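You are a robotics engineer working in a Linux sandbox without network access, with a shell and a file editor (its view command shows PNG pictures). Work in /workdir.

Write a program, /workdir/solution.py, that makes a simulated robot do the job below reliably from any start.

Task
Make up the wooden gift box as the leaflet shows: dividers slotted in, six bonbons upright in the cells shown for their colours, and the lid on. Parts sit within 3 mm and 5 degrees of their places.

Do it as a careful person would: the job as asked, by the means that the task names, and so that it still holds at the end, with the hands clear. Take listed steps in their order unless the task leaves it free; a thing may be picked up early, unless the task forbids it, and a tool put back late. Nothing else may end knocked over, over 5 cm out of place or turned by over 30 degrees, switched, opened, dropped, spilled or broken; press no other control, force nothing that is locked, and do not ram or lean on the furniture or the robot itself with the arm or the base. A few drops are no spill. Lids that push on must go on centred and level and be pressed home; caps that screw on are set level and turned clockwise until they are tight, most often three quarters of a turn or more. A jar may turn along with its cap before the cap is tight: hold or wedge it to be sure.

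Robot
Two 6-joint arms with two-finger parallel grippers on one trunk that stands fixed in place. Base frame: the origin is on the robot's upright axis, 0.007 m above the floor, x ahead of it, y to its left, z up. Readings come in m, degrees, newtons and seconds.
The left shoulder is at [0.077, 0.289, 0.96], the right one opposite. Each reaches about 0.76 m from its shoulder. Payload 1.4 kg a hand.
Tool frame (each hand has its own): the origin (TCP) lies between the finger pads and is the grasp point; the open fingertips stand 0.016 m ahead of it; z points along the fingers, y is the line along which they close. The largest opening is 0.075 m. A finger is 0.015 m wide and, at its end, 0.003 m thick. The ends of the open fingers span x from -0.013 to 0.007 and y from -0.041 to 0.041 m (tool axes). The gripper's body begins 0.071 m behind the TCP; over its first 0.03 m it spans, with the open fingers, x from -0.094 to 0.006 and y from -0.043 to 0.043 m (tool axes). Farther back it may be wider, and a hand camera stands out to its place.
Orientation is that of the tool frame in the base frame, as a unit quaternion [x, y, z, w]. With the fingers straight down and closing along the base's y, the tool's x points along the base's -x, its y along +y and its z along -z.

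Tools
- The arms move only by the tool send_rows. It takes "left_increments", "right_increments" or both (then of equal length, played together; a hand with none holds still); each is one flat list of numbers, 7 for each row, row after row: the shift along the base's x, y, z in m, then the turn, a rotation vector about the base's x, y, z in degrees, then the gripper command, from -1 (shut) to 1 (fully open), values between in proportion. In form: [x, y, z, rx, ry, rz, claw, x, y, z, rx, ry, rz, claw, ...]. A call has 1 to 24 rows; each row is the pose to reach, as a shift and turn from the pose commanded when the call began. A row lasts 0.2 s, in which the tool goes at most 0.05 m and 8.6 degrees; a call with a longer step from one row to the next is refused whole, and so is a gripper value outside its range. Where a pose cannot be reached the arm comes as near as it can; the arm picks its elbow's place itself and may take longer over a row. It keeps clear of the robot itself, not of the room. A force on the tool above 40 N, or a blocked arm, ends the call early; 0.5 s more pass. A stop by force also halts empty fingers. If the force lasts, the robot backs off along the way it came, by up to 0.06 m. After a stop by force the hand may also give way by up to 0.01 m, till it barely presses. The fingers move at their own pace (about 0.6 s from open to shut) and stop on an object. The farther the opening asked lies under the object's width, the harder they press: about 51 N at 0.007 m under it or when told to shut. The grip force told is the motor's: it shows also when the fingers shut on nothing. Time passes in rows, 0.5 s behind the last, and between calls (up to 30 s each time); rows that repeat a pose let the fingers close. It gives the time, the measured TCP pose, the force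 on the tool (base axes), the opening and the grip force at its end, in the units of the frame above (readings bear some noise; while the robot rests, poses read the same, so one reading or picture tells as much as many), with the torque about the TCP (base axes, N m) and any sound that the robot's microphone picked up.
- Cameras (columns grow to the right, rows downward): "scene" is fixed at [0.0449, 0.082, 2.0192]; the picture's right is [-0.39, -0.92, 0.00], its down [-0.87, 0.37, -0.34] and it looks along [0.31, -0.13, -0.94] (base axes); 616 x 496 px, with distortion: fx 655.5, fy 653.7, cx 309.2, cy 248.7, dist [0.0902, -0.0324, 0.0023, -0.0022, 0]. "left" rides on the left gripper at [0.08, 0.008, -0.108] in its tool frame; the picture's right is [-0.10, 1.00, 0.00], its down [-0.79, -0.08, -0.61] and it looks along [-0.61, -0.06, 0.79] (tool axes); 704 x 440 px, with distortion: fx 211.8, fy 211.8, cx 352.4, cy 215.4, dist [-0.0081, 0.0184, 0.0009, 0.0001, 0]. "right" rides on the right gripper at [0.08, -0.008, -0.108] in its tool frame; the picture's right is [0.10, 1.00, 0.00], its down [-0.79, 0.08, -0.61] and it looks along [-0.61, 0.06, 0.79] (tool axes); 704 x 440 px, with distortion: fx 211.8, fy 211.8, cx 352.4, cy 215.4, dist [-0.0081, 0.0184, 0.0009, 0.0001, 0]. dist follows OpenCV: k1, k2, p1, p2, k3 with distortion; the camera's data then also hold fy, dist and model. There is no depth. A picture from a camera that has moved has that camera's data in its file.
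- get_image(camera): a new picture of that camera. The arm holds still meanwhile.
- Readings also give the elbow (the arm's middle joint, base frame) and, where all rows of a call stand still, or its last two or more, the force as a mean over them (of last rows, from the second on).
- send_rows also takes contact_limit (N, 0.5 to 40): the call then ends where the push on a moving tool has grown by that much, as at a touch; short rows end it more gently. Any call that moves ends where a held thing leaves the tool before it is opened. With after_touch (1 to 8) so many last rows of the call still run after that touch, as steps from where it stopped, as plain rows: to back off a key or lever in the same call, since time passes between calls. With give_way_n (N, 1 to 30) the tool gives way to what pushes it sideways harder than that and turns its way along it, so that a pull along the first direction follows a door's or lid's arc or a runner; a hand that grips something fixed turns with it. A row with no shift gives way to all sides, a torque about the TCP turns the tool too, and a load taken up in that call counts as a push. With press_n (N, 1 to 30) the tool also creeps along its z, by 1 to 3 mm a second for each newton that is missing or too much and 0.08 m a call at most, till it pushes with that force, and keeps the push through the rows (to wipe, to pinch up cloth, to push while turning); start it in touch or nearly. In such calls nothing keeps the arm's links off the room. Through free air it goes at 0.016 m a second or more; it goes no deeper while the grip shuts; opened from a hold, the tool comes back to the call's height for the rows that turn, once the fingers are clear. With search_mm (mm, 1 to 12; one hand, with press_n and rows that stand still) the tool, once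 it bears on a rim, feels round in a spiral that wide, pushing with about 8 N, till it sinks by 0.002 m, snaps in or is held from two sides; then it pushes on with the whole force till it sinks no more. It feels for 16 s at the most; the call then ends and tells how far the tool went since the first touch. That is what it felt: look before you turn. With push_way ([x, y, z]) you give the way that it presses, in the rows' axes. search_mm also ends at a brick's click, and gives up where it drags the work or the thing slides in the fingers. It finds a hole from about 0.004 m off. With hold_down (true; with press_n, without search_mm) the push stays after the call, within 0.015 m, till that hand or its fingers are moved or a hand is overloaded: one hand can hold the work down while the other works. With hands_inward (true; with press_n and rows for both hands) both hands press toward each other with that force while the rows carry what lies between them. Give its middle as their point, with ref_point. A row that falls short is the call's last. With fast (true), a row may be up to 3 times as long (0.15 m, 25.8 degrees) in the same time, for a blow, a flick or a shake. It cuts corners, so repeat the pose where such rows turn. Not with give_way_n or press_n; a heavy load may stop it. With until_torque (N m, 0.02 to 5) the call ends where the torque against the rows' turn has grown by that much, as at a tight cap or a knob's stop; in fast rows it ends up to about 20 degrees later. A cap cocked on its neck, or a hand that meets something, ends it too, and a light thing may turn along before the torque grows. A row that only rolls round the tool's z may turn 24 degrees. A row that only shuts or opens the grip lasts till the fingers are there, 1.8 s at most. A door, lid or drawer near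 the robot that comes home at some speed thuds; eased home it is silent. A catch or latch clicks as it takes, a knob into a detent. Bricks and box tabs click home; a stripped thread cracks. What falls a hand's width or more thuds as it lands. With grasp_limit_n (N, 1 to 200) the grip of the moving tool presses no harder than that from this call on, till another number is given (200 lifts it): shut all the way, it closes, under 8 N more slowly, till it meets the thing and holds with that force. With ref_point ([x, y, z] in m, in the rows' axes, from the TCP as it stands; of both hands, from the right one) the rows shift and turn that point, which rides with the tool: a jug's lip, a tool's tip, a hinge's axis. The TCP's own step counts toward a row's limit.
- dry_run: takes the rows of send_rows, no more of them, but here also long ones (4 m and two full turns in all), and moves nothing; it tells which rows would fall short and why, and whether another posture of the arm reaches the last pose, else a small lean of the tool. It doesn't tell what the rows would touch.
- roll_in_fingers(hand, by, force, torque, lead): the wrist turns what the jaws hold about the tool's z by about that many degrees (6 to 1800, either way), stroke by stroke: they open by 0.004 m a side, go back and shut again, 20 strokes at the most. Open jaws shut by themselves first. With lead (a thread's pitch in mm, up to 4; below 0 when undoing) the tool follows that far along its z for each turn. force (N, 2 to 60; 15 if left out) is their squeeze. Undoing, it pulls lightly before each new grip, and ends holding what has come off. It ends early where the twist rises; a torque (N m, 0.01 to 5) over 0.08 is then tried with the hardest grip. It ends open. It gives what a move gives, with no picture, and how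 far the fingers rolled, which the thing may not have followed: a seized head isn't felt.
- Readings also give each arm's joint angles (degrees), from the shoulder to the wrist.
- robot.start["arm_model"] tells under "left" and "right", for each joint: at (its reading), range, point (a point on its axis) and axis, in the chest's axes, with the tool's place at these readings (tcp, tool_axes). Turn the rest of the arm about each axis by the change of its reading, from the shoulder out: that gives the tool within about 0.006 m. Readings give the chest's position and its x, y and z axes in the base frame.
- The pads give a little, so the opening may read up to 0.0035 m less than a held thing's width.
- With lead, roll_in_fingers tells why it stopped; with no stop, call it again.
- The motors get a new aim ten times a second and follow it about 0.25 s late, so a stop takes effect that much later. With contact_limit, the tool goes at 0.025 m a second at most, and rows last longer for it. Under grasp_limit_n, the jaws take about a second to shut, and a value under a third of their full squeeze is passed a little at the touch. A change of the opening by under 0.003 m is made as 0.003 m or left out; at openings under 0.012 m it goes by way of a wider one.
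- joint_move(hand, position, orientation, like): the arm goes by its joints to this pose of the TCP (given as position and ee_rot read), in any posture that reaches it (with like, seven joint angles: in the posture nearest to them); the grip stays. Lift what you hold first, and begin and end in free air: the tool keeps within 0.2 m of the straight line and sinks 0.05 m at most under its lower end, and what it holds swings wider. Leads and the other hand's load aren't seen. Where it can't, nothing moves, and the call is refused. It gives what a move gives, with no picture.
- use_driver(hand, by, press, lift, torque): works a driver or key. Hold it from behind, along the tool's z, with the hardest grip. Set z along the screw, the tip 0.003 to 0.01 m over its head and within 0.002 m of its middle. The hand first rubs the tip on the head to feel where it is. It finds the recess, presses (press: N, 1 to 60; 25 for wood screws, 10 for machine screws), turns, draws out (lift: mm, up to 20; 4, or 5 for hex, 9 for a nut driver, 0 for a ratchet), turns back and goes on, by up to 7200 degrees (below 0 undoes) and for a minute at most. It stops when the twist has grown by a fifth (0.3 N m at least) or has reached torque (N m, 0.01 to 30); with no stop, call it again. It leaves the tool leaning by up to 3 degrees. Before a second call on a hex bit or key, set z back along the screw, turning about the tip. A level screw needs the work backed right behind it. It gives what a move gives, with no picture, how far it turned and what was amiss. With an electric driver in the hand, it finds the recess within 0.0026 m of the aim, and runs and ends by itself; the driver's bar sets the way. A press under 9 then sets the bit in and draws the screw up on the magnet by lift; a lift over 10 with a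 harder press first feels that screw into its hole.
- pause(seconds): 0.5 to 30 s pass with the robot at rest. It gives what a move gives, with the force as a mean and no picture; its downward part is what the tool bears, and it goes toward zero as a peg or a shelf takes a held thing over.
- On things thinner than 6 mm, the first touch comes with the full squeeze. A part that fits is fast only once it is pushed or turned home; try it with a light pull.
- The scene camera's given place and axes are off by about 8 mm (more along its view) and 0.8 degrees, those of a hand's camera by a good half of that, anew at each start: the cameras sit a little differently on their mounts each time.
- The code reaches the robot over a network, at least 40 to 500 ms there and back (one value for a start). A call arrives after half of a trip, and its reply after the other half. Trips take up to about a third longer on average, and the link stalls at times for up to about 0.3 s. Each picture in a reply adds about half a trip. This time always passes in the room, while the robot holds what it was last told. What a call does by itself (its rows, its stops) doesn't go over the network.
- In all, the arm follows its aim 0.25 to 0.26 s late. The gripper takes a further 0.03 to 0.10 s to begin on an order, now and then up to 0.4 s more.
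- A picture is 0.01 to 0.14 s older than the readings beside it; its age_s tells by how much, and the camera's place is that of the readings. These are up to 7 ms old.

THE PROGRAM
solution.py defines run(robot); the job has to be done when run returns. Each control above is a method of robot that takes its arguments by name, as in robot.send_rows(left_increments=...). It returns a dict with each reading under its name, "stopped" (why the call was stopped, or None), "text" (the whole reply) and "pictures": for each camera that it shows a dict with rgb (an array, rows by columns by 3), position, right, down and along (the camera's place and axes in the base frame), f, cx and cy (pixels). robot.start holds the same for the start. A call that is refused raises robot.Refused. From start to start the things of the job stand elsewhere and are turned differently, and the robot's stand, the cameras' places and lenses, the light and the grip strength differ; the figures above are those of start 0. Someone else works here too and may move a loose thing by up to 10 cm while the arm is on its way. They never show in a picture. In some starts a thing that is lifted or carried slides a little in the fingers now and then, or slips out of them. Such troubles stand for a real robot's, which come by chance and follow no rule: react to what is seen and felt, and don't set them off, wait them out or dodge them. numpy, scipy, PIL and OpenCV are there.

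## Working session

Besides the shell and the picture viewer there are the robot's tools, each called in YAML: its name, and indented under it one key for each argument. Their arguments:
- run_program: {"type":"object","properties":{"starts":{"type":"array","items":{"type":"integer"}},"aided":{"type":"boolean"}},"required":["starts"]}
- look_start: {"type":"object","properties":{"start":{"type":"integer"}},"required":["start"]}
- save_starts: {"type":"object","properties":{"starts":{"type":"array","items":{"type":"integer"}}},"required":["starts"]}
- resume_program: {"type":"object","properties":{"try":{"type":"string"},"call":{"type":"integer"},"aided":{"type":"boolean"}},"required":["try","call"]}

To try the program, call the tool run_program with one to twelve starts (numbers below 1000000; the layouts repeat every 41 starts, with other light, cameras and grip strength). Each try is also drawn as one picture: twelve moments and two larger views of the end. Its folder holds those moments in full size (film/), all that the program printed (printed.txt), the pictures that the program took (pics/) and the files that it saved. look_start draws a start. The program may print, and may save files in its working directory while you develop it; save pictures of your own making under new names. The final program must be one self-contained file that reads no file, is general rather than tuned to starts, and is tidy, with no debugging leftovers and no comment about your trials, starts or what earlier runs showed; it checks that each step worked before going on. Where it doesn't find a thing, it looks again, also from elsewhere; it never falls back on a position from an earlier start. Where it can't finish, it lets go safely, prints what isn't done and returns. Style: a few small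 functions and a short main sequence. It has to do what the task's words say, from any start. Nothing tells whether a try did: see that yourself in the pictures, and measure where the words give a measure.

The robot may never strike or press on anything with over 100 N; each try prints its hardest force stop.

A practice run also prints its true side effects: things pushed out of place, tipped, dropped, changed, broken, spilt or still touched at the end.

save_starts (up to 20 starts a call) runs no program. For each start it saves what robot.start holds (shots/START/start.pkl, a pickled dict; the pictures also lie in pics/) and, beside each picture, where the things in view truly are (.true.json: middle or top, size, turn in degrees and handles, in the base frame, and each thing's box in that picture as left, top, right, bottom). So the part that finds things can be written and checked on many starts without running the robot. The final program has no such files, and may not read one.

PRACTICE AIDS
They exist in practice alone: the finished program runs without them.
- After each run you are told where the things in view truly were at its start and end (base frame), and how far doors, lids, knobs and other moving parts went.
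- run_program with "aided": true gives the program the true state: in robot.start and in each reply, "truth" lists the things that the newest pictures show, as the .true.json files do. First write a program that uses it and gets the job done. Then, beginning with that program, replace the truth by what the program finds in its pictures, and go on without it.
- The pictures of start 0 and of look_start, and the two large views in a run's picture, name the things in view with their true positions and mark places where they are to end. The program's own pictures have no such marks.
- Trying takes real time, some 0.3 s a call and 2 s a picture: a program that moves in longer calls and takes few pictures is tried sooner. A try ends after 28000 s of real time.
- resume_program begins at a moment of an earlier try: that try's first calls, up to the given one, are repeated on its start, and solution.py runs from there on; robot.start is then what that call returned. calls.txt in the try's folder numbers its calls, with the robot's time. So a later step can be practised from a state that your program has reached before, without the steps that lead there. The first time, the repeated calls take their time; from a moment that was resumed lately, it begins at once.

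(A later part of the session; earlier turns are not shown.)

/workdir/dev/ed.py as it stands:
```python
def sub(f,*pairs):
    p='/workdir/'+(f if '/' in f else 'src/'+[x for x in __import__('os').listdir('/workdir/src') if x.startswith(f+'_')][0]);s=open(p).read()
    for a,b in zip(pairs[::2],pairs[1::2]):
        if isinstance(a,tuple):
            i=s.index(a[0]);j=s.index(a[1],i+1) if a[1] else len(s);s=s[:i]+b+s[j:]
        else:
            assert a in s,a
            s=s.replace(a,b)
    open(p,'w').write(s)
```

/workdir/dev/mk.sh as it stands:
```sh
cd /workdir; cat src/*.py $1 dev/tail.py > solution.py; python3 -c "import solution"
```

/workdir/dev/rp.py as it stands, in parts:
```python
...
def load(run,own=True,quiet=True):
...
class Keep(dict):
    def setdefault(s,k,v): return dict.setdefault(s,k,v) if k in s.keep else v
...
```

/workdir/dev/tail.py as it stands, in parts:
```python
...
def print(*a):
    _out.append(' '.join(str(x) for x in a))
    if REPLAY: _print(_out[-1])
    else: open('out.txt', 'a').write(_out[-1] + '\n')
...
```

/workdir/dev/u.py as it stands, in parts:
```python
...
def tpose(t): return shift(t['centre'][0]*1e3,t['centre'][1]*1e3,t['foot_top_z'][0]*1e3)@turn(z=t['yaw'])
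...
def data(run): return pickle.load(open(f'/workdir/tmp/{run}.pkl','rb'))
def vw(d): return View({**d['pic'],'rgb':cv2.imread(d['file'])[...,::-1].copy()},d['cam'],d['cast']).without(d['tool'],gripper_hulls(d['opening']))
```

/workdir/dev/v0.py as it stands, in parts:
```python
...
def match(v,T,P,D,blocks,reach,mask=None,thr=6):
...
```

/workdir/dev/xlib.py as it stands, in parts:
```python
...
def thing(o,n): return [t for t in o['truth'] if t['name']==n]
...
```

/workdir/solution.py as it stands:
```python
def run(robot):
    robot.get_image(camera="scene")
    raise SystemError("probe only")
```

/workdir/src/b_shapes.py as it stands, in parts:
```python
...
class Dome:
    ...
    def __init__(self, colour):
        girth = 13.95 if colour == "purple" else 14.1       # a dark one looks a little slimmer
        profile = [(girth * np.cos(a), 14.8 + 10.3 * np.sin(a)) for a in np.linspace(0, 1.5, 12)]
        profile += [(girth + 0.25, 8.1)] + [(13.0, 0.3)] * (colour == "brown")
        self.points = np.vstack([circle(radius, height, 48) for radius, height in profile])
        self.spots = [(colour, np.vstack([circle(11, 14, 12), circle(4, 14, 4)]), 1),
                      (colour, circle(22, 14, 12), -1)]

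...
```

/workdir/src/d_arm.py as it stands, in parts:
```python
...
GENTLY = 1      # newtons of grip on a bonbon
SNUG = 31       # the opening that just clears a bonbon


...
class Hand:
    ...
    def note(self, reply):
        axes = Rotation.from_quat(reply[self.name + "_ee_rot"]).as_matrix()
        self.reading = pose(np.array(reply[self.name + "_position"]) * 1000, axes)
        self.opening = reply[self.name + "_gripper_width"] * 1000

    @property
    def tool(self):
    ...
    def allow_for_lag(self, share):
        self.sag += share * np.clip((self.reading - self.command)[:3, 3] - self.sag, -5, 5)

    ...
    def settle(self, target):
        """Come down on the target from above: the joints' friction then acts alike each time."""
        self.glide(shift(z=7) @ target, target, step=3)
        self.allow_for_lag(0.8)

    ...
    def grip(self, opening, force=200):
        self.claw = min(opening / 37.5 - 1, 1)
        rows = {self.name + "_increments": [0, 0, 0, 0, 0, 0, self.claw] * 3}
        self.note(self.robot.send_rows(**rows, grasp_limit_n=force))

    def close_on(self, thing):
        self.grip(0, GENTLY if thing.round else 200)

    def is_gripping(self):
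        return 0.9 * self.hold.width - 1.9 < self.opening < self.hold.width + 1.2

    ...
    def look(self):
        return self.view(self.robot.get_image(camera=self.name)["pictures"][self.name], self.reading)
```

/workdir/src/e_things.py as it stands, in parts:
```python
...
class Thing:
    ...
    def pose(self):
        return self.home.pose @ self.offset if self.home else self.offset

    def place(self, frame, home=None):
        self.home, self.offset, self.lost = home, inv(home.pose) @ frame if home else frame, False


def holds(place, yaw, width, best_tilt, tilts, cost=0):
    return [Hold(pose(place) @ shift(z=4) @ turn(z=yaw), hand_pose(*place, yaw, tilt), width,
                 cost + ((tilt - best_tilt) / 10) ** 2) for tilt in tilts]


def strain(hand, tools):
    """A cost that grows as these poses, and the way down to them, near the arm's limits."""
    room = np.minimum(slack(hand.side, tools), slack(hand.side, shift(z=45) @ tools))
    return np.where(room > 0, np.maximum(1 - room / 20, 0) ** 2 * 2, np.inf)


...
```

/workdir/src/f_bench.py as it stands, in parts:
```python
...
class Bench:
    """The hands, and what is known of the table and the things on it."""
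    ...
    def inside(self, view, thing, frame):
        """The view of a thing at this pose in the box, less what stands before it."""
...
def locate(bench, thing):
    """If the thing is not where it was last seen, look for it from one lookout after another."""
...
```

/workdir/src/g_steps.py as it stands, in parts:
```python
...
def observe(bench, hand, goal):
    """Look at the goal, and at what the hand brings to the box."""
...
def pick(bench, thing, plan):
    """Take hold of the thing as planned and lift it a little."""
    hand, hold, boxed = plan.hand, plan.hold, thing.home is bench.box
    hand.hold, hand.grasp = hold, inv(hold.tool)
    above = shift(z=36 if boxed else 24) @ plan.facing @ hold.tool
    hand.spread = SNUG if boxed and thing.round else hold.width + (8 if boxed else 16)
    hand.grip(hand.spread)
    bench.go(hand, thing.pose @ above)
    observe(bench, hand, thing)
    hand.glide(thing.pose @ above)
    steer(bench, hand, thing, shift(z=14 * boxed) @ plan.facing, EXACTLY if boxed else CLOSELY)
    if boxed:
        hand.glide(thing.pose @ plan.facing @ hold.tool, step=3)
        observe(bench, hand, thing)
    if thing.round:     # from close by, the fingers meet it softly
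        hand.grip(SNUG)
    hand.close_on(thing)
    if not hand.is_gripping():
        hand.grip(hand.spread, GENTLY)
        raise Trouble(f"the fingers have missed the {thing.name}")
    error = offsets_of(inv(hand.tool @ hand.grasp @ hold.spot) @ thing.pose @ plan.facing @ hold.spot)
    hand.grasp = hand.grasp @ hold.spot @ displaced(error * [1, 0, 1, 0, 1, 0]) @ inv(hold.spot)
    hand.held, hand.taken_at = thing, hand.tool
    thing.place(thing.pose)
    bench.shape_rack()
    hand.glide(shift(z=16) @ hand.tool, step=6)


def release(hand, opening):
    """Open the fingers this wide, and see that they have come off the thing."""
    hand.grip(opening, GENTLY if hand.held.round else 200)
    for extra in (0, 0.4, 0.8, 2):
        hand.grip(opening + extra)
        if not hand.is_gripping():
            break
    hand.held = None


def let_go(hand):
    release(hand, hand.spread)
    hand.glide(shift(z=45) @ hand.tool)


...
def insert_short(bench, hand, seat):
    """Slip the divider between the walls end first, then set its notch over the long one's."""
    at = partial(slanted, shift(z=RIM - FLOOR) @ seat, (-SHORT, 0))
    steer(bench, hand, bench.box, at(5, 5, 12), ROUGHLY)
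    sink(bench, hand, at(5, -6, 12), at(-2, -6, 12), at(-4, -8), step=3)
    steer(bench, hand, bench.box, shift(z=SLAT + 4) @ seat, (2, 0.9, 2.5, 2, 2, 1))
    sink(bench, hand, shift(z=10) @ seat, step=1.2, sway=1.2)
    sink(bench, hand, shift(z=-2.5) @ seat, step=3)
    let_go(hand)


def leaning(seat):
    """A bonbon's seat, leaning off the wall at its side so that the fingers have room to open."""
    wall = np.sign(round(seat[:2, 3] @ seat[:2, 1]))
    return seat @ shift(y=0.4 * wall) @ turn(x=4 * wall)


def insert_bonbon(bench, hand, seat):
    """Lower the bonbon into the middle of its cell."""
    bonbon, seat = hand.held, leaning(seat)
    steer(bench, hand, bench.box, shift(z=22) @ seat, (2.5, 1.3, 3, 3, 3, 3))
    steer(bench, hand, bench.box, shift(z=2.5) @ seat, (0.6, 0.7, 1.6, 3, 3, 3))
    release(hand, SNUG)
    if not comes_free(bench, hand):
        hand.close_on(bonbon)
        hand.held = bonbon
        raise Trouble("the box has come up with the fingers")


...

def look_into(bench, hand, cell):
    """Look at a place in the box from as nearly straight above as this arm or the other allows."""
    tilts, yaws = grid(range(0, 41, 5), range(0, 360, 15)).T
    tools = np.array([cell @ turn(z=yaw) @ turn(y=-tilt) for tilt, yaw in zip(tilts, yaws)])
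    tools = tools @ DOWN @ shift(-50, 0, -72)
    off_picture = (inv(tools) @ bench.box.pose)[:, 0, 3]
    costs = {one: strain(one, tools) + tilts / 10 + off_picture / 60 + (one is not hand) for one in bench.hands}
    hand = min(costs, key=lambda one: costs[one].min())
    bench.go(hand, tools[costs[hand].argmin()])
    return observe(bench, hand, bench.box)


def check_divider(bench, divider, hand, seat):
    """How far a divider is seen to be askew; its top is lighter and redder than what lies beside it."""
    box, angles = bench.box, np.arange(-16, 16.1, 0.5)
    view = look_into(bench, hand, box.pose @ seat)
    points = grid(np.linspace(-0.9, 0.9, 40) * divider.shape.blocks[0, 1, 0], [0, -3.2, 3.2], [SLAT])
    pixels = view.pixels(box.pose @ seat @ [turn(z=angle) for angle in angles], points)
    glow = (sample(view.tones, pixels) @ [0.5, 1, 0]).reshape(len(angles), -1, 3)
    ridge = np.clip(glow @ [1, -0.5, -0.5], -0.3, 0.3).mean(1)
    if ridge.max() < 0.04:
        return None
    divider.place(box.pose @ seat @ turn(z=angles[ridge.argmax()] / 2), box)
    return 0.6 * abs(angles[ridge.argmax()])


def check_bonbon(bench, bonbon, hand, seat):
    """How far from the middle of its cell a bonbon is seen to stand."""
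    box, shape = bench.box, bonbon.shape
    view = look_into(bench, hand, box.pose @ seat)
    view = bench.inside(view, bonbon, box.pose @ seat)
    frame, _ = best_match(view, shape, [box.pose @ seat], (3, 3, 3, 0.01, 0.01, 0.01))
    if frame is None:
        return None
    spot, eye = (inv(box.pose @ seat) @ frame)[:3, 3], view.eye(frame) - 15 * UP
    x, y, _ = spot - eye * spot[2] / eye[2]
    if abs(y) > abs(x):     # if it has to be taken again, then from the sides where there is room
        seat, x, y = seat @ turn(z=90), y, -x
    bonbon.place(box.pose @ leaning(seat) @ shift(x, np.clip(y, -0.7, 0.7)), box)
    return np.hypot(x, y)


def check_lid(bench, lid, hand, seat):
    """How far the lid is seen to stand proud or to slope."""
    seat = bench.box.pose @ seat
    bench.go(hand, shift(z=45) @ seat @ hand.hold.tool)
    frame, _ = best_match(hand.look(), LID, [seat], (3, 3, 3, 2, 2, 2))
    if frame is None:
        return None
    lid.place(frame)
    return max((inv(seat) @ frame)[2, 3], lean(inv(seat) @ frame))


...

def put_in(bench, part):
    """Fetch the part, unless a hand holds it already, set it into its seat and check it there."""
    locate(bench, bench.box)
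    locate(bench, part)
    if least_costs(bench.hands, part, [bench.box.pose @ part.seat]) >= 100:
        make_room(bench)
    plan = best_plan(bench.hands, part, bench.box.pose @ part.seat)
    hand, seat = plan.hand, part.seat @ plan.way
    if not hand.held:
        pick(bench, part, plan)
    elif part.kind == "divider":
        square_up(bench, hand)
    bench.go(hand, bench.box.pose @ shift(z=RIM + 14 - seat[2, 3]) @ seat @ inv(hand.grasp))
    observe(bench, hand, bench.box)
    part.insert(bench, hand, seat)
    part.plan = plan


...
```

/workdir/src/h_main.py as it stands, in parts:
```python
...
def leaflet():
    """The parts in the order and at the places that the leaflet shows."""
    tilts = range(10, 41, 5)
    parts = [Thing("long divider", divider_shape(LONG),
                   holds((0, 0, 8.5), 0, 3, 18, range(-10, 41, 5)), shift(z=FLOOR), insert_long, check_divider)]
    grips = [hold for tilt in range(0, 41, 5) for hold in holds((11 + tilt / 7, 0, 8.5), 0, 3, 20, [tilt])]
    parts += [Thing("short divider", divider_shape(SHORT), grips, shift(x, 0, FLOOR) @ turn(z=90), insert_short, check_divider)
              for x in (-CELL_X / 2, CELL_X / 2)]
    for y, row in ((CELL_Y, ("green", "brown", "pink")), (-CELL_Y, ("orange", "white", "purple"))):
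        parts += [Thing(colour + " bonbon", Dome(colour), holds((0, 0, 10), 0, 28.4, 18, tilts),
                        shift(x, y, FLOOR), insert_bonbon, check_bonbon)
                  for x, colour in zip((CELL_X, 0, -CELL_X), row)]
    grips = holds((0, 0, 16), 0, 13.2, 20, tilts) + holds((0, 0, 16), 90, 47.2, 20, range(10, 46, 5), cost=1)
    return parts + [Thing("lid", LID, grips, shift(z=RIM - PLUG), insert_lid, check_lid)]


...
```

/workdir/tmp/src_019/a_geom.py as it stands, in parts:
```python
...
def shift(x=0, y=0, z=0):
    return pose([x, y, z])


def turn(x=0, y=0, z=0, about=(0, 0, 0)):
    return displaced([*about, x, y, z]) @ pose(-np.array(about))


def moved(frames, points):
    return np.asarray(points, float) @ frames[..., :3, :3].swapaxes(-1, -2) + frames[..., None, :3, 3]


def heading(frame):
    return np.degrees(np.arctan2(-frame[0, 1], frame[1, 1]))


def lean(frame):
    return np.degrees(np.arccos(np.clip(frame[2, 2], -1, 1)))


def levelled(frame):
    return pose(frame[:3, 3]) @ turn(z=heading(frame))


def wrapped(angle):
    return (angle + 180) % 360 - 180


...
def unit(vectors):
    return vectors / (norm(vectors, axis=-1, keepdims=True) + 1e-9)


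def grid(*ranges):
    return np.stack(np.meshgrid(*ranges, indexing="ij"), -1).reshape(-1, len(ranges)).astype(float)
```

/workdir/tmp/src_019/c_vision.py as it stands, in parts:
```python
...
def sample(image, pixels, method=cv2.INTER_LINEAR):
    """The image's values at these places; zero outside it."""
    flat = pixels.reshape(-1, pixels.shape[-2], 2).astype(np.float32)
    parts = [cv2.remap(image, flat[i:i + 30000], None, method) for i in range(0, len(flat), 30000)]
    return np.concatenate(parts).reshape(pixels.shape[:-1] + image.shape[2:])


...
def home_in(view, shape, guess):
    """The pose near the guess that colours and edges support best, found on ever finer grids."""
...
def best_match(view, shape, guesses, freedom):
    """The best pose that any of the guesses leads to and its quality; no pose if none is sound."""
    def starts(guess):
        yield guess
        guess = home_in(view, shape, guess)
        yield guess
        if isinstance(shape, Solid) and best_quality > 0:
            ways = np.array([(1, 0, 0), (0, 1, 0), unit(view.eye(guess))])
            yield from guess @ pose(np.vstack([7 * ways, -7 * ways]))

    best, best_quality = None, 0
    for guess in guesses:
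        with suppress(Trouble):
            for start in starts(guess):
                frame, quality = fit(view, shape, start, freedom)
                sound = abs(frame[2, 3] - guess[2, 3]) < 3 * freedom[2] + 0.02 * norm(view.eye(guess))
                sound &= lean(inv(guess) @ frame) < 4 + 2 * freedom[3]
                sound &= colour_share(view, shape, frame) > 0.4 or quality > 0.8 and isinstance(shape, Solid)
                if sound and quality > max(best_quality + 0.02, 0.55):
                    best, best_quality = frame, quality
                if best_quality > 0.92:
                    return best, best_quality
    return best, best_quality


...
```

```bash
cd /workdir && cat > dev/t59.py <<'E'
import glob,re,sys,numpy as np
np.set_printoptions(precision=2,suppress=True)
S=[]
for f in sorted(sum([glob.glob('/workdir/runs/%s*/out.txt' % r) for r in sys.argv[2:]], [])):
    cur=[];bon=False;prev=None
    for l in open(f):
        if l.startswith(' PICK'): bon='bonbon' in l
        m=re.match(r'  #(\d+) \[(.*?)\] ',l)
        e=np.array(m[2].split(),float) if m and bon else None
        if e is not None and e[2]<9: cur.append([e[0],e[1]-.4*np.sign(e[3]),e[2]-float(sys.argv[1])])
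        elif e is not None and e[2]<30: prev=[e[0],e[1]-.4*np.sign(e[3]),e[2]-22]
        elif cur: S.append(np.array([prev]+cur));cur=[]
print('tries',np.bincount([len(s)-1 for s in S]))
for k in range(4):
    P=np.array([s[k:k+2] for s in S if len(s)>k+1])
    print(k,len(P),'mean',P[:,1].mean(0),'sd',P[:,1].std(0),'slope',np.array([np.polyfit(P[:,0,i],P[:,1,i],1)[0] for i in range(3)]))
E
python3 dev/t59.py 2.5 02[5-9] 03
```

```text
tries [ 0 55 24 24 12  3  1]
0 119 mean [0.05 0.08 0.3 ] sd [0.63 0.55 0.79] slope [ 0.03  0.21 -0.32]
1 64 mean [-0.2   0.03 -0.09] sd [0.62 0.62 0.87] slope [ 0.01  0.14 -0.53]
2 40 mean [ 0.   -0.3   0.09] sd [0.58 0.66 0.93] slope [-0.06  0.2  -0.48]
3 16 mean [-0.06  0.06  0.07] sd [0.61 0.56 0.94] slope [ 0.06 -0.09 -0.58]
```

```bash
cd /workdir/dev && python3 - <<'E'
from ed import sub
sub('b','girth = 13.95 if colour == "purple" else 14.1       # a dark one looks a little slimmer','girth = 13.95 if colour in ("purple", "brown") else 14.1    # a dark one looks slimmer')
sub('c',('        guess = home_in(view, shape, guess)\n        yield guess','    best, best_quality = None, 0'),
'''        yield home_in(view, shape, guess)
        if isinstance(shape, Solid) and best_quality > 0:   # one side of a wall is like the other
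            ways = np.array([(1, 0, 0), (0, 1, 0), unit(view.eye(best))])
            yield from levelled(best) @ pose(np.vstack([np.zeros(3), 7 * ways, -7 * ways]))

''')
sub('d','        self.opening = reply[self.name + "_gripper_width"] * 1000\n','        self.opening = reply[self.name + "_gripper_width"] * 1000\n        self.squeeze = reply[self.name + "_grip_force"]\n',
'self.allow_for_lag(0.8)','self.allow_for_lag((0.8, 0.9, 0.55))',
'    def is_gripping(self):','''    def pinch(self):
        """Close on a bonbon from close by, and anew if the grip turns out slack or rather firm."""
        for _ in range(4):
            self.grip(max(SNUG, min(self.opening + LEAST_STEP, 32)) if self.squeeze > 0.4 else SNUG)
            self.grip(0, GENTLY)
            if self.squeeze < 4.6:
                break

    def is_gripping(self):''',
'SNUG = 31       # the opening that just clears a bonbon\n','SNUG = 31       # the opening that just clears a bonbon\n')
sub('d',('    def pinch(self):','    def is_gripping'),'''    def pinch(self):
        """Close on a bonbon from close by, and anew if the grip turns out rather firm."""
        for _ in range(4):
            self.grip(SNUG)
            self.grip(0, GENTLY)
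            if self.squeeze < 4.6:
                break

''')
sub('g','''    if thing.round:     # from close by, the fingers meet it softly
        hand.grip(SNUG)
    hand.close_on(thing)
''','''    if thing.round:
        hand.pinch()
    else:
        hand.grip(0)
''',
('def release(hand, opening):','def let_go'),'''def release(hand, opening):
    """Open the fingers this wide, or a little wider if so small a step does not move them."""
    before = hand.opening
    for extra in (0, 0.4, 0.8, 1.2, 2, 3):
        hand.grip(opening + extra, GENTLY if hand.held.round else 200)
        if hand.opening > before + 1 and hand.squeeze < 0.5:
            break
    hand.grip(opening + extra)
    hand.held = None


''',
'at(-2, -6, 12), at(-4, -8), step=3)','at(-2, -6, 12), at(-4, -8), at(0.5, -9), step=3)',
'shift(y=0.4 * wall)','shift(y=0.15 * wall)',
'shift(z=2.5) @ seat, (0.6, 0.7, 1.6, 3, 3, 3))\n    release(hand, SNUG)','shift(z=1.8) @ seat, (0.7, 0.6, 1.2, 3, 3, 3))\n    release(hand, SNUG - 0.4)',
('def look_into','def put_in'),'''def looks_into(bench, hand, cell):
    """Views of a place in the box from several sides, as nearly from above as the arms allow."""
    tilts, yaws = grid(range(0, 41, 5), range(0, 360, 15)).T
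    tools = np.array([cell @ turn(z=yaw) @ turn(y=-tilt) for tilt, yaw in zip(tilts, yaws)])
    tools = tools @ DOWN @ shift(-50, 0, -72)
    off_picture = (inv(tools) @ bench.box.pose)[:, 0, 3]
    costs = np.array([strain(one, tools) + tilts / 10 + off_picture / 60 + (one is not hand) for one in bench.hands])
    for _ in range(3):
        which, best = np.unravel_index(costs.argmin(), costs.shape)
        bench.go(bench.hands[which], tools[best])
        yield observe(bench, bench.hands[which], bench.box)
        costs[:, abs(wrapped(yaws - yaws[best])) < 40] += 5


def check_divider(bench, divider, view, seat):
    """How far a divider is seen to be askew; its top is lighter and redder than what lies beside it."""
    box, angles = bench.box, np.arange(-16, 16.1, 0.5)
    points = grid(np.linspace(-0.9, 0.9, 40) * divider.shape.blocks[0, 1, 0], [0, -3.2, 3.2], [SLAT])
    pixels = view.pixels(box.pose @ seat @ [turn(z=angle) for angle in angles], points)
    glow = (sample(view.tones, pixels) @ [0.5, 1, 0]).reshape(len(angles), -1, 3)
    ridge = np.clip(glow @ [1, -0.5, -0.5], -0.3, 0.3).mean(1)
    if ridge.max() < 0.04:
        return None
    divider.place(box.pose @ seat @ turn(z=angles[ridge.argmax()] / 2), box)
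    return 0.6 * abs(angles[ridge.argmax()])


def check_bonbon(bench, bonbon, view, seat):
    """How far from the middle of its cell a bonbon is seen to stand."""
    box = bench.box
    view = bench.inside(view, bonbon, box.pose @ seat)
    guesses = box.pose @ seat @ pose(grid([0, -4, 4], [0, -4, 4], [0]))
    frame, _ = best_match(view, bonbon.shape, guesses, (3, 3, 1, 0.01, 0.01, 0.01))
    if frame is None:
        return None
    spot, eye = (inv(box.pose @ seat) @ frame)[:3, 3], view.eye(frame) - 15 * UP
    x, y, _ = spot - eye * spot[2] / eye[2]
    if abs(y) > abs(x):     # if it has to be taken again, then from the sides where there is room
        seat, x, y = seat @ turn(z=90), y, -x
    bonbon.place(box.pose @ leaning(seat) @ shift(x, np.clip(y, -0.7, 0.7)), box)
    return np.hypot(x, y)


def check_lid(bench, lid, hand, seat):
    """How far the lid is seen to stand proud or to slope."""
    seat = bench.box.pose @ seat
    bench.go(hand, shift(z=45) @ seat @ hand.hold.tool)
    frame, _ = best_match(hand.look(), LID, [seat], (3, 3, 3, 2, 2, 2))
    if frame is None:
        return None
    lid.place(frame)
    return max((inv(seat) @ frame)[2, 3], lean(inv(seat) @ frame))


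def misfit(bench, part):
    """How far a part that has been put in is seen to be from its seat, in mm or degrees."""
    locate(bench, bench.box)
    hand, seat = part.plan.hand, part.seat @ part.plan.way
    for view in (looks_at_lid if part.shape is LID else looks_into)(bench, hand, bench.box.pose @ seat):
        error = part.check(bench, part, view, seat)
        if error is not None:
            return error
    part.place(bench.box.pose @ part.seat)
    part.lost = True
    return np.inf


''',
('def check_lid','    if frame is None:\n        return None\n    lid.place'),'''def check_lid(bench, lid, view, seat):
    """How far the lid is seen to stand proud or to slope."""
    seat = bench.box.pose @ seat
    frame, _ = best_match(view, LID, [seat], (3, 3, 3, 2, 2, 2))
''',
'def check_divider(','''def looks_at_lid(bench, hand, seat):
    for height in (45, 65, 85):
        bench.go(hand, shift(z=height) @ seat @ hand.hold.tool)
        yield hand.look()


def check_divider(''')
sub('h','holds((0, 0, 10), 0, 28.4','holds((0, 0, 10.5), 0, 28.4')
E
cd ..; sh dev/mk.sh; cat dev/t43.py; cat dev/t29.py
```

```text
from u import *
import re
def tb(d,B):
    t=[t for t in d['truth'] if t['name']=='wooden gift box'][0];T=tpose(t);return T@turn(z=180*round(heading(inv(T)@B)/180))
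S=[]
for f in sorted(glob.glob('/workdir/tmp/0[12][90]_start*.pkl')):
    run=os.path.basename(f)[:-4];D=data(run);out=open(f'/workdir/runs/{run}/out.txt').read()
    for n,name in re.findall(r'SEAT #(\d+) (\w+) bonbon',out):
        d=D[int(n)];B=d['found']['box'];t=[t for t in d['truth'] if t['name']==name+' bonbon'][0]
        T=(inv(tb(d,B))@tpose(t))[:3,3]
        if T[2]<8: S.append((run,n,name,d,B,T))
class R: start=pickle.load(open('/workdir/shots/0/start.pkl','rb'))
def views():
    for run,n,name,d,B,T in S:
        b=Bench(R,leaflet());b.box.place(B);p=[p for p in b.parts if p.name.startswith(name)][0]
        for q in b.parts[:3]: q.done=True
        yield run,n,name,p,b.inside(vw(d),p,B@p.seat),B,T
if __name__=='__main__':
  res={}
  for run,n,name,p,v,B,T in views():
    for zf in (0.1,3,8):
        f,q=best_match(v,p.shape,[B@p.seat],(3,3,zf,.01,.01,.01))
        if f is None: print(run,n,name,zf,'none');continue
        c=moved(inv(B)@f,[(0,0,15)])[0];e=v.eye(B);c2=e+(c-e)*(20-e[2])/(c[2]-e[2])
        w=unit((c2-e)[:2]);err=(c2-T)[:2]
        res.setdefault(zf,[]).append((name,err@w,np.cross([*w,0],[*err,0])[2],c[2]-20,q,norm(err)))
  for zf,r in res.items():
    a=np.array([x[1:] for x in r]);print(zf,len(a),'mean',a.mean(0).round(2).tolist(),'sd',a.std(0).round(2).tolist(),np.sort(a[:,4])[-5:])
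    if zf==8:
      for name in('green','brown','pink','orange','white','purple'):
        a=np.array([x[1:] for x in r if x[0]==name]);print('   ',name,len(a),a.mean(0).round(2).tolist(),a.std(0).round(2).tolist())
"""collect (picture, camera, cast, tool, opening, box pose, held, truth) for runs"""
import rp,sys,pickle,numpy as np
for run in sys.argv[1:]:
    G,r=rp.load(run);D={};H=G['Hand'];look=H.look;B=G['Bench'];find=B.find
    def l(h):
        v=look(h);n=v.picture['n'];D[n]=dict(file=r.idx[n],pic={k:x for k,x in v.picture.items() if k!='rgb'},cam=v.camera,cast=v.cast,tool=h.tool,opening=h.opening,hand=h.name,held=h.held and h.held.name,grasp=h.grasp,spot=h.hold and h.hold.spot,truth=r.log[n-1][2].get('truth'),found={},before={});return v
    def f(b,v,t):
        D[v.picture['n']]['before'][t.name]=t.pose;D[v.picture['n']]['table']=b.table
        D[v.picture['n']]['in']={p.name:p.offset for p in b.parts if p.home is b.box}
        ok=find(b,v,t)
        if ok: D[v.picture['n']]['found'][t.name]=t.pose
        return ok
    H.look=l;B.find=f;rp.play(G,r,1e9,());pickle.dump(D,open(f'/workdir/tmp/{run}.pkl','wb'))
```

```bash
cd /workdir/dev && nproc && cat u.py && ls -d ../runs/029* ../runs/032* | xargs -n1 basename | OMP_NUM_THREADS=1 xargs -P 4 -n1 python3 t29.py; cat > t60.py <<'E'
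from u import *
import re,sys
def tb(d,B):
    t=[t for t in d['truth'] if t['name']=='wooden gift box'][0];T=tpose(t);return T@turn(z=180*round(heading(inv(T)@B)/180))
class R: start=pickle.load(open('/workdir/shots/0/start.pkl','rb'))
res={};Q=[]
for f in sorted(sum([glob.glob('/workdir/tmp/%s*_start*.pkl'%a) for a in sys.argv[1:]],[])):
    run=os.path.basename(f)[:-4];D=data(run);out=open(f'/workdir/runs/{run}/out.txt').read()
    for n,name in re.findall(r'SEAT #(\d+) (\w+) bonbon',out):
        d=D[int(n)];v=vw(d);B,q=best_match(v,BOX,[levelled(d['before']['box'])],RESTING);Q.append(q)
        t=[t for t in d['truth'] if t['name']==name+' bonbon']
        if not t or B is None: continue
        T=(inv(tb(d,B))@tpose(t[0]))[:3,3]
        if T[2]>8: continue
        b=Bench(R,leaflet());b.box.place(B);p=[p for p in b.parts if p.name.startswith(name)][0]
        for s in b.parts[:3]: s.done=True
        v=b.inside(v,p,B@p.seat)
        for zf,g in ((.3,1),(.6,1),(1,1),(3,1),(3,0)):
            fr,q=best_match(v,p.shape,B@p.seat@pose(grid(*[[0,-4,4][:1+2*g]]*2,[0])),(3,3,zf,.01,.01,.01))
            if fr is None: print(run,n,name,zf,g,'none');continue
            c=moved(inv(B)@fr,[(0,0,15)])[0];e=v.eye(B);c2=e+(c-e)*(20-e[2])/(c[2]-e[2])
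            w=unit((c2-e)[:2]);err=(c2-T)[:2]
            res.setdefault((zf,g),[]).append((name,err@w,np.cross([*w,0],[*err,0])[2],c[2]-20,q,norm(err)))
            if zf==1 and norm(err)>1.5: print(run,n,name,err,'%.2f %.2f'%(q,Q[-1]))
print(np.sort(Q)[:12].round(2).tolist())
for zf,r in res.items():
    a=np.array([x[1:] for x in r]);print(zf,len(a),'mean',a.mean(0).round(2).tolist(),'sd',a.std(0).round(2).tolist(),np.sort(a[:,4])[-5:],np.sort(a[:,3])[:4].round(2).tolist())
    if zf==(1,1):
      for name in('green','brown','pink','orange','white','purple'):
        a=np.array([x[1:] for x in r if x[0]==name]);print('   ',name,len(a),a.mean(0).round(2).tolist(),a.std(0).round(2).tolist())
E
python3 t60.py 029 032
```

```text
2
import sys,glob,pickle,json,os,time
exec(''.join(open(f).read() for f in sorted(glob.glob('/workdir/src/*.py'))))
np.set_printoptions(precision=1,suppress=True,linewidth=200)
def tpose(t): return shift(t['centre'][0]*1e3,t['centre'][1]*1e3,t['foot_top_z'][0]*1e3)@turn(z=t['yaw'])
def draw(v,items,k=2,crop=None,text=''):
    im=cv2.resize(v.picture['rgb'],None,fx=k,fy=k,interpolation=cv2.INTER_CUBIC);al=[]
    for shape,T,col in items:
        if T is None: continue
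        try: uv=v.project(shape,T)[1]
        except Trouble: uv=v.pixels(T,shape.outline(v.eye(T))[0])
        al.append(uv)
        for u in uv: cv2.circle(im,tuple(int(round(a)) for a in (u+.5)*k-.5),int(k>=2),col,-1)
    if crop:
        c=((al[0].min(0)+al[0].max(0))/2*k).astype(int) if al else np.array([352,150])*k;w,h=crop
        x0=int(np.clip(c[0]-w//2,0,im.shape[1]-w));y0=int(np.clip(c[1]-h//2,0,im.shape[0]-h));im=im[y0:y0+h,x0:x0+w]
    im=np.ascontiguousarray(im);cv2.putText(im,str(text),(3,16),0,.55,(255,255,0),2)
    return im
def sheet(ims,n,name='/workdir/tmp/a.png'):
    ims=list(ims)
    while len(ims)%n: ims.append(ims[0]*0)
    cv2.imwrite(name,np.vstack([np.hstack(ims[r:r+n]) for r in range(0,len(ims),n)])[:,:,::-1])
def data(run): return pickle.load(open(f'/workdir/tmp/{run}.pkl','rb'))
def vw(d): return View({**d['pic'],'rgb':cv2.imread(d['file'])[...,::-1].copy()},d['cam'],d['cast']).without(d['tool'],gripper_hulls(d['opening']))
029_start77 157 green 0.3 1 none
029_start77 157 green 0.6 1 none
029_start77 157 green 1 1 none
029_start77 157 green 3 1 none
029_start77 157 green 3 0 none
032_start77 202 brown 0.3 1 none
032_start77 202 brown 1 1 none
032_start77 225 pink 0.3 1 none
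032_start77 421 pink 3 0 none
[0.83, 0.87, 0.88, 0.88, 0.89, 0.89, 0.9, 0.9, 0.9, 0.9, 0.9, 0.91]
(0.3, 1) 143 mean [-0.02, 0.03, 0.07, 0.85, 0.68] sd [0.52, 0.54, 0.64, 0.08, 0.34] [1.4 1.4 1.4 1.4 1.5] [0.63, 0.63, 0.65, 0.65]
(0.6, 1) 145 mean [-0.01, 0.06, 0.06, 0.87, 0.68] sd [0.53, 0.52, 1.56, 0.08, 0.33] [1.4 1.4 1.5 1.5 1.5] [0.56, 0.62, 0.65, 0.67]
(1, 1) 144 mean [-0.02, 0.04, 0.91, 0.9, 0.66] sd [0.53, 0.51, 1.36, 0.08, 0.32] [1.4 1.4 1.4 1.5 1.5] [0.65, 0.65, 0.65, 0.74]
    green 25 [0.19, 0.21, 0.94, 0.94, 0.65] [0.53, 0.4, 1.75, 0.06, 0.31]
    brown 30 [-0.33, -0.14, -0.1, 0.85, 0.83] [0.58, 0.6, 1.74, 0.06, 0.37]
    pink 22 [-0.01, -0.03, 1.51, 0.92, 0.54] [0.44, 0.4, 0.56, 0.06, 0.25]
    orange 24 [0.09, 0.02, 1.22, 0.95, 0.55] [0.41, 0.41, 0.78, 0.04, 0.22]
    white 21 [0.19, 0.1, 1.16, 0.95, 0.62] [0.41, 0.53, 0.45, 0.07, 0.34]
    purple 22 [-0.18, 0.11, 1.05, 0.83, 0.72] [0.49, 0.56, 1.21, 0.07, 0.28]
(3, 1) 145 mean [-0.01, 0.01, 1.87, 0.94, 0.66] sd [0.54, 0.49, 2.39, 0.06, 0.32] [1.3 1.3 1.4 1.5 1.5] [0.73, 0.74, 0.75, 0.77]
(3, 0) 144 mean [-0.03, 0.0, 2.22, 0.93, 0.67] sd [0.54, 0.51, 2.26, 0.08, 0.33] [1.3 1.3 1.4 1.5 1.5] [0.69, 0.69, 0.7, 0.73]
```

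```bash
cd /workdir/dev && python3 - <<'E'
from ed import sub
sub('g','guesses, (3, 3, 1, 0.01','guesses, (3, 3, 3, 0.01')
E
cd ..; sh dev/mk.sh
```

```text
(no output)
```

run_program:
  starts: [174,178,179,181,183,187,188,190,191,195]
  aided: true

```text
start 174: the program ran to its end; ended at 1083 s after 491 calls; force stops 0; side effects: none; picture: runs/034_start174/film.png
truly, at the start (base frame, m): wooden gift box middle [0.455, 0.096, 0.77], turned -180.0 degrees; long divider middle [0.475, 0.307, 0.771], turned 2.0 degrees; short divider middle [0.476, 0.267, 0.771], turned 2.0 degrees; short divider middle [0.478, 0.227, 0.771], turned 2.0 degrees; brown bonbon middle [0.382, -0.107, 0.766], turned 82.0 degrees; purple bonbon middle [0.439, -0.115, 0.766], turned 82.0 degrees; green bonbon middle [0.431, -0.173, 0.766], turned 82.0 degrees; orange bonbon middle [0.496, -0.123, 0.766], turned 82.0 degrees; pink bonbon middle [0.489, -0.181, 0.766], turned 82.0 degrees; white bonbon middle [0.546, -0.189, 0.766], turned 82.0 degrees; gift box lid middle [0.605, 0.228, 0.764], turned -97.0 degrees; yellow bonbon middle [0.374, -0.165, 0.766], turned 82.0 degrees; slat rack middle [0.476, 0.267, 0.759], turned -88.0 degrees; bonbon dish middle [0.464, -0.148, 0.754], turned -98.0 degrees
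truly, at the end (base frame, m): wooden gift box middle [0.449, 0.094, 0.77], turned 177.0 degrees; gift box lid middle [0.45, 0.095, 0.798], turned 177.0 degrees; slat rack middle [0.476, 0.268, 0.759], turned -88.0 degrees; yellow bonbon middle [0.374, -0.165, 0.766], turned 82.0 degrees; bonbon dish middle [0.464, -0.148, 0.754], turned -98.0 degrees; blue bonbon middle [0.554, -0.131, 0.766], turned 82.0 degrees
Trying again: the box has come up with the fingers
END calls 491 pics 163 t 1083.0 cpu 27

start 178: the program ran to its end; ended at 880 s after 388 calls; force stops 0; side effects: none; picture: runs/034_start178/film.png
truly, at the start (base frame, m): wooden gift box middle [0.461, 0.019, 0.751], turned -89.0 degrees; long divider middle [0.357, 0.255, 0.752], turned -34.0 degrees; short divider middle [0.335, 0.222, 0.752], turned -34.0 degrees; short divider middle [0.312, 0.189, 0.752], turned -34.0 degrees; brown bonbon middle [0.292, -0.132, 0.747], turned 81.0 degrees; purple bonbon middle [0.349, -0.141, 0.747], turned 81.0 degrees; green bonbon middle [0.34, -0.198, 0.747], turned 81.0 degrees; orange bonbon middle [0.406, -0.15, 0.747], turned 81.0 degrees; pink bonbon middle [0.397, -0.208, 0.747], turned 81.0 degrees; white bonbon middle [0.454, -0.217, 0.747], turned 81.0 degrees; gift box lid middle [0.525, 0.312, 0.745], turned 70.0 degrees; slat rack middle [0.335, 0.222, 0.74], turned -124.0 degrees; yellow bonbon middle [0.282, -0.189, 0.747], turned 81.0 degrees; bonbon dish middle [0.373, -0.174, 0.735], turned -99.0 degrees; blue bonbon middle [0.463, -0.16, 0.747], turned 81.0 degrees
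truly, at the end (base frame, m): wooden gift box middle [0.46, 0.026, 0.751], turned -87.0 degrees; gift box lid middle [0.459, 0.026, 0.778], turned -87.0 degrees; slat rack middle [0.335, 0.222, 0.74], turned -124.0 degrees; yellow bonbon middle [0.282, -0.189, 0.747], turned 81.0 degrees; bonbon dish middle [0.373, -0.174, 0.735], turned -99.0 degrees; blue bonbon middle [0.463, -0.16, 0.747], turned 81.0 degrees; price rail middle [0.655, 0.559, 0.757], turned -4.0 degrees; cross brace middle [0.658, 0.605, 0.762], turned -4.0 degrees
 into line with the brown bonbon
Trying again: the pink bonbon is not where it was
END calls 388 pics 119 t 879.9 cpu 28

start 179: the program ran to its end; ended at 957 s after 441 calls; force stops 0; side effects: none; picture: runs/034_start179/film.png
truly, at the start (base frame, m): wooden gift box middle [0.451, 0.044, 0.751], turned 47.0 degrees; long divider middle [0.292, 0.233, 0.752], turned 32.0 degrees; short divider middle [0.314, 0.199, 0.752], turned 32.0 degrees; short divider middle [0.335, 0.165, 0.752], turned 32.0 degrees; brown bonbon middle [0.317, -0.152, 0.748], turned 98.0 degrees; purple bonbon middle [0.375, -0.145, 0.748], turned 98.0 degrees; green bonbon middle [0.382, -0.202, 0.748], turned 98.0 degrees; orange bonbon middle [0.432, -0.137, 0.748], turned 98.0 degrees; pink bonbon middle [0.44, -0.195, 0.748], turned 98.0 degrees; white bonbon middle [0.497, -0.187, 0.748], turned 98.0 degrees; gift box lid middle [0.508, 0.297, 0.746], turned -78.0 degrees; slat rack middle [0.314, 0.199, 0.74], turned -58.0 degrees; yellow bonbon middle [0.325, -0.21, 0.748], turned 98.0 degrees; blue bonbon middle [0.49, -0.129, 0.748], turned 98.0 degrees; bonbon dish middle [0.407, -0.17, 0.735], turned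 -82.0 degrees
truly, at the end (base frame, m): wooden gift box middle [0.447, 0.039, 0.751], turned 46.0 degrees; gift box lid middle [0.447, 0.038, 0.779], turned 46.0 degrees; yellow bonbon middle [0.325, -0.21, 0.748], turned 98.0 degrees; slat rack middle [0.314, 0.199, 0.74], turned -58.0 degrees; bonbon dish middle [0.407, -0.17, 0.735], turned -82.0 degrees; price rail middle [0.582, 0.626, 0.757], turned 6.0 degrees; blue bonbon middle [0.49, -0.129, 0.748], turned 98.0 degrees; cross brace middle [0.577, 0.671, 0.763], turned 6.0 degrees; header sign middle [0.572, 0.717, 0.776], turned 6.0 degrees; board rack middle [0.572, 0.717, 0.743], turned -84.0 degrees
Trying again: the long divider is caught
END calls 441 pics 146 t 957.1 cpu 27

start 181: the program ran to its end; ended at 1862 s after 741 calls; force stops 0; side effects: none; picture: runs/034_start181/film.png
truly, at the start (base frame, m): wooden gift box middle [0.434, 0.017, 0.758], turned 86.0 degrees; long divider middle [0.403, 0.206, 0.759], turned -17.0 degrees; short divider middle [0.391, 0.168, 0.759], turned -17.0 degrees; short divider middle [0.379, 0.13, 0.759], turned -17.0 degrees; brown bonbon middle [0.45, -0.184, 0.755], turned 90.0 degrees; purple bonbon middle [0.508, -0.184, 0.755], turned 90.0 degrees; green bonbon middle [0.508, -0.242, 0.755], turned 90.0 degrees; orange bonbon middle [0.566, -0.184, 0.755], turned 90.0 degrees; pink bonbon middle [0.566, -0.242, 0.755], turned 90.0 degrees; white bonbon middle [0.624, -0.242, 0.755], turned 90.0 degrees; gift box lid middle [0.6, 0.214, 0.753], turned 174.0 degrees; slat rack middle [0.391, 0.168, 0.747], turned -107.0 degrees; yellow bonbon middle [0.45, -0.242, 0.755], turned 90.0 degrees; bonbon dish middle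 [0.537, -0.213, 0.742], turned -90.0 degrees
truly, at the end (base frame, m): wooden gift box middle [0.436, 0.015, 0.758], turned 87.0 degrees; gift box lid middle [0.436, 0.014, 0.786], turned 87.0 degrees; yellow bonbon middle [0.45, -0.242, 0.755], turned 90.0 degrees; slat rack middle [0.392, 0.168, 0.747], turned -107.0 degrees; bonbon dish middle [0.537, -0.213, 0.742], turned -90.0 degrees; blue bonbon middle [0.624, -0.184, 0.755], turned 90.0 degrees
ssed the brown bonbon
Trying again: the hand does not come into line with the box
END calls 741 pics 243 t 1861.5 cpu 34

start 183: the program ran to its end; ended at 470 s after 202 calls; force stops 0; side effects: gift box is still touched; gift long is still touched; picture: runs/034_start183/film.png
truly, at the start (base frame, m): wooden gift box middle [0.491, 0.078, 0.769], turned 168.0 degrees; long divider middle [0.432, 0.345, 0.77], turned 16.0 degrees; short divider middle [0.443, 0.307, 0.77], turned 16.0 degrees; short divider middle [0.454, 0.268, 0.77], turned 16.0 degrees; brown bonbon middle [0.43, -0.052, 0.765], turned 89.0 degrees; purple bonbon middle [0.488, -0.053, 0.765], turned 89.0 degrees; green bonbon middle [0.487, -0.111, 0.765], turned 89.0 degrees; orange bonbon middle [0.546, -0.054, 0.765], turned 89.0 degrees; pink bonbon middle [0.545, -0.112, 0.765], turned 89.0 degrees; white bonbon middle [0.603, -0.114, 0.765], turned 89.0 degrees; gift box lid middle [0.603, 0.3, 0.763], turned -128.0 degrees; slat rack middle [0.443, 0.307, 0.758], turned -74.0 degrees; yellow bonbon middle [0.429, -0.11, 0.765], turned 89.0 degrees
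truly, at the end (base frame, m): wooden gift box middle [0.306, 0.432, 0.938], turned 179.0 degrees; long divider middle [0.304, 0.432, 0.932], turned -1.0 degrees; short divider middle [0.326, 0.432, 0.927], turned 88.0 degrees; short divider middle [0.283, 0.433, 0.937], turned 89.0 degrees; brown bonbon middle [0.305, 0.409, 0.934], turned 86.0 degrees; purple bonbon middle [0.488, -0.053, 0.765], turned 89.0 degrees; green bonbon middle [0.26, 0.412, 0.945], turned -93.0 degrees; orange bonbon middle [0.546, -0.054, 0.765], turned 89.0 degrees; pink bonbon middle [0.545, -0.112, 0.765], turned 89.0 degrees; white bonbon middle [0.603, -0.114, 0.765], turned 89.0 degrees; gift box lid middle [0.603, 0.3, 0.763], turned -128.0 degrees; slat rack middle [0.443, 0.307, 0.758], turned -74.0 degrees; yellow bonbon middle [0.429, -0.11, 0.765], turned 89.0 degrees
n place: brown bonbon, pink bonbon, orange bonbon, white bonbon, purple bonbon, lid
END calls 202 pics 64 t 470.1 cpu 18

start 187: the program ran to its end; ended at 1369 s after 602 calls; force stops 0; side effects: none; picture: runs/034_start187/film.png
truly, at the start (base frame, m): wooden gift box middle [0.307, 0.037, 0.769], turned 96.0 degrees; long divider middle [0.309, 0.276, 0.77], turned 4.0 degrees; short divider middle [0.312, 0.236, 0.77], turned 4.0 degrees; short divider middle [0.314, 0.197, 0.77], turned 4.0 degrees; brown bonbon middle [0.363, -0.125, 0.766], turned 97.0 degrees; purple bonbon middle [0.42, -0.118, 0.766], turned 97.0 degrees; green bonbon middle [0.427, -0.175, 0.766], turned 97.0 degrees; orange bonbon middle [0.478, -0.111, 0.766], turned 97.0 degrees; pink bonbon middle [0.485, -0.168, 0.766], turned 97.0 degrees; white bonbon middle [0.542, -0.161, 0.766],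 turned 97.0 degrees; gift box lid middle [0.495, 0.096, 0.764], turned -97.0 degrees; yellow bonbon middle [0.37, -0.182, 0.766], turned 97.0 degrees; bonbon dish middle [0.452, -0.143, 0.753], turned -83.0 degrees; slat rack middle [0.312, 0.236, 0.758], turned -86.0 degrees; blue bonbon middle [0.535, -0.104, 0.766], turned 97.0 degrees
truly, at the end (base frame, m): wooden gift box middle [0.293, 0.066, 0.769], turned 90.0 degrees; long divider middle [0.293, 0.066, 0.763], turned -90.0 degrees; short divider middle [0.293, 0.043, 0.763], turned 4.0 degrees; short divider middle [0.293, 0.088, 0.763], turned 3.0 degrees; brown bonbon middle [0.272, 0.058, 0.767], turned 5.0 degrees; purple bonbon middle [0.315, 0.017, 0.767], turned -174.0 degrees; green bonbon middle [0.272, 0.112, 0.767], turned -178.0 degrees; orange bonbon middle [0.316, 0.116, 0.767], turned -177.0 degrees; pink bonbon middle [0.272, 0.017, 0.767], turned -173.0 degrees; white bonbon middle [0.316, 0.061, 0.767], turned -173.0 degrees; gift box lid middle [0.495, 0.096, 0.764], turned -97.0 degrees; slat rack middle [0.312, 0.236, 0.758], turned -85.0 degrees; yellow bonbon middle [0.37, -0.182, 0.766], turned 97.0 degrees; bonbon dish middle [0.452, -0.143, 0.753], turned -83.0 degrees; price rail middle [0.58, 0.628, 0.775], turned 3.0 degrees; cross brace middle [0.577, 0.674, 0.781], turned 3.0 degrees
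s no hand can take the green bonbon to its place. Not in place: green bonbon, lid
END calls 602 pics 198 t 1368.4 cpu 36

start 188: the program ran to its end; ended at 1083 s after 532 calls; force stops 0; side effects: none; picture: runs/034_start188/film.png
truly, at the start (base frame, m): wooden gift box middle [0.501, 0.01, 0.756], turned 69.0 degrees; long divider middle [0.471, 0.229, 0.757], turned -15.0 degrees; short divider middle [0.46, 0.19, 0.757], turned -15.0 degrees; short divider middle [0.45, 0.152, 0.757], turned -15.0 degrees; brown bonbon middle [0.413, -0.168, 0.752], turned 94.0 degrees; purple bonbon middle [0.471, -0.164, 0.752], turned 94.0 degrees; green bonbon middle [0.475, -0.221, 0.752], turned 94.0 degrees; orange bonbon middle [0.529, -0.16, 0.752], turned 94.0 degrees; pink bonbon middle [0.533, -0.217, 0.752], turned 94.0 degrees; white bonbon middle [0.59, -0.213, 0.752], turned 94.0 degrees; gift box lid middle [0.649, 0.111, 0.75], turned 83.0 degrees; yellow bonbon middle [0.417, -0.225, 0.752], turned 94.0 degrees; bonbon dish middle [0.502, -0.191, 0.74], turned -86.0 degrees; blue bonbon middle [0.587, -0.156, 0.752], turned 94.0 degrees; slat rack middle [0.46, 0.19, 0.745], turned -105.0 degrees
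truly, at the end (base frame, m): wooden gift box middle [0.486, -0.02, 0.756], turned 29.0 degrees; gift box lid middle [0.486, -0.019, 0.783], turned 29.0 degrees; yellow bonbon middle [0.417, -0.225, 0.752], turned 94.0 degrees; slat rack middle [0.461, 0.192, 0.745], turned -105.0 degrees; bonbon dish middle [0.502, -0.19, 0.74], turned -86.0 degrees; blue bonbon middle [0.587, -0.156, 0.752], turned 94.0 degrees
ying again: the box is not where it was
Trying again: the box is not where it was
END calls 532 pics 184 t 1082.7 cpu 29

start 190: the program ran to its end; ended at 1076 s after 412 calls; force stops 0; side effects: none; picture: runs/034_start190/film.png
truly, at the start (base frame, m): wooden gift box middle [0.377, 0.028, 0.752], turned -89.0 degrees; long divider middle [0.308, 0.261, 0.753], turned 24.0 degrees; short divider middle [0.324, 0.224, 0.753], turned 24.0 degrees; short divider middle [0.34, 0.187, 0.753], turned 24.0 degrees; brown bonbon middle [0.394, -0.117, 0.749], turned 97.0 degrees; purple bonbon middle [0.452, -0.11, 0.749], turned 97.0 degrees; green bonbon middle [0.458, -0.167, 0.749], turned 97.0 degrees; orange bonbon middle [0.509, -0.103, 0.749], turned 97.0 degrees; pink bonbon middle [0.516, -0.161, 0.749], turned 97.0 degrees; white bonbon middle [0.573, -0.154, 0.749], turned 97.0 degrees; gift box lid middle [0.511, 0.15, 0.747], turned -66.0 degrees; yellow bonbon middle [0.401, -0.174, 0.749], turned 97.0 degrees; slat rack middle [0.324, 0.224, 0.741], turned -66.0 degrees; bonbon dish middle [0.484, -0.135, 0.736], turned -83.0 degrees; blue bonbon middle [0.567, -0.097, 0.749], turned 97.0 degrees
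truly, at the end (base frame, m): wooden gift box middle [0.374, 0.036, 0.752], turned -89.0 degrees; gift box lid middle [0.373, 0.036, 0.78], turned -89.0 degrees; slat rack middle [0.324, 0.226, 0.741], turned -67.0 degrees; yellow bonbon middle [0.401, -0.174, 0.749], turned 97.0 degrees; bonbon dish middle [0.484, -0.135, 0.736], turned -83.0 degrees; price rail middle [0.585, 0.65, 0.758], turned 7.0 degrees; cross brace middle [0.58, 0.696, 0.764], turned 7.0 degrees
Trying again: the box has come up with the fingers
END calls 412 pics 131 t 1075.5 cpu 25

start 191: the program ran to its end; ended at 690 s after 314 calls; force stops 0; side effects: none; picture: runs/034_start191/film.png
truly, at the start (base frame, m): wooden gift box middle [0.415, -0.099, 0.759], turned -2.0 degrees; long divider middle [0.405, 0.142, 0.76], turned -25.0 degrees; short divider middle [0.388, 0.106, 0.76], turned -25.0 degrees; short divider middle [0.371, 0.07, 0.76], turned -25.0 degrees; brown bonbon middle [0.339, -0.264, 0.756], turned 84.0 degrees; purple bonbon middle [0.397, -0.271, 0.756], turned 84.0 degrees; green bonbon middle [0.391, -0.329, 0.756], turned 84.0 degrees; orange bonbon middle [0.455, -0.277, 0.756], turned 84.0 degrees; pink bonbon middle [0.448, -0.335, 0.756], turned 84.0 degrees; white bonbon middle [0.506, -0.341, 0.756], turned 84.0 degrees; gift box lid middle [0.599, -0.091, 0.754], turned 62.0 degrees; yellow bonbon middle [0.333, -0.322, 0.756], turned 84.0 degrees; bonbon dish middle [0.423, -0.303, 0.743], turned -96.0 degrees; blue bonbon middle [0.512, -0.284, 0.756], turned 84.0 degrees; slat rack middle [0.388, 0.106, 0.748], turned -115.0 degrees
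truly, at the end (base frame, m): wooden gift box middle [0.411, -0.1, 0.759], turned -3.0 degrees; long divider middle [0.412, -0.1, 0.753], turned -3.0 degrees; short divider middle [0.39, -0.099, 0.753], turned -93.0 degrees; orange bonbon middle [0.456, -0.124, 0.757], turned 79.0 degrees; white bonbon middle [0.413, -0.122, 0.757], turned 78.0 degrees; gift box lid middle [0.412, -0.1, 0.787], turned -3.0 degrees; yellow bonbon middle [0.333, -0.322, 0.756], turned 84.0 degrees; bonbon dish middle [0.423, -0.303, 0.743], turned -96.0 degrees; blue bonbon middle [0.512, -0.284, 0.756], turned 84.0 degrees; slat rack middle [0.387, 0.104, 0.748], turned -116.0 degrees
END calls 314 pics 105 t 690.0 cpu 24

start 195: the program ran to its end; ended at 779 s after 383 calls; force stops 0; side effects: none; picture: runs/034_start195/film.png
truly, at the start (base frame, m): wooden gift box middle [0.46, 0.11, 0.762], turned -169.0 degrees; long divider middle [0.344, 0.286, 0.763], turned -27.0 degrees; short divider middle [0.326, 0.251, 0.763], turned -27.0 degrees; short divider middle [0.308, 0.215, 0.763], turned -27.0 degrees; brown bonbon middle [0.334, -0.027, 0.758], turned 90.0 degrees; purple bonbon middle [0.392, -0.027, 0.758], turned 90.0 degrees; green bonbon middle [0.392, -0.085, 0.758], turned 90.0 degrees; orange bonbon middle [0.45, -0.027, 0.758], turned 90.0 degrees; pink bonbon middle [0.45, -0.085, 0.758], turned 90.0 degrees; white bonbon middle [0.508, -0.085, 0.758], turned 90.0 degrees; gift box lid middle [0.492, 0.391, 0.756], turned 97.0 degrees; yellow bonbon middle [0.334, -0.085, 0.758], turned 90.0 degrees; slat rack middle [0.326, 0.251, 0.751], turned -117.0 degrees; bonbon dish middle [0.421, -0.056, 0.746], turned -90.0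 degrees; blue bonbon middle [0.508, -0.027, 0.758], turned 90.0 degrees; gift box leaflet middle [0.721, 0.174, 0.874], turned -93.0 degrees
truly, at the end (base frame, m): wooden gift box middle [0.448, 0.108, 0.762], turned -166.0 degrees; gift box lid middle [0.448, 0.107, 0.79], turned 14.0 degrees; slat rack middle [0.326, 0.251, 0.751], turned -117.0 degrees; yellow bonbon middle [0.334, -0.085, 0.758], turned 90.0 degrees; bonbon dish middle [0.421, -0.056, 0.746], turned -90.0 degrees; price rail middle [0.574, 0.716, 0.768], turned 3.0 degrees
END calls 383 pics 128 t 779.3 cpu 24
```

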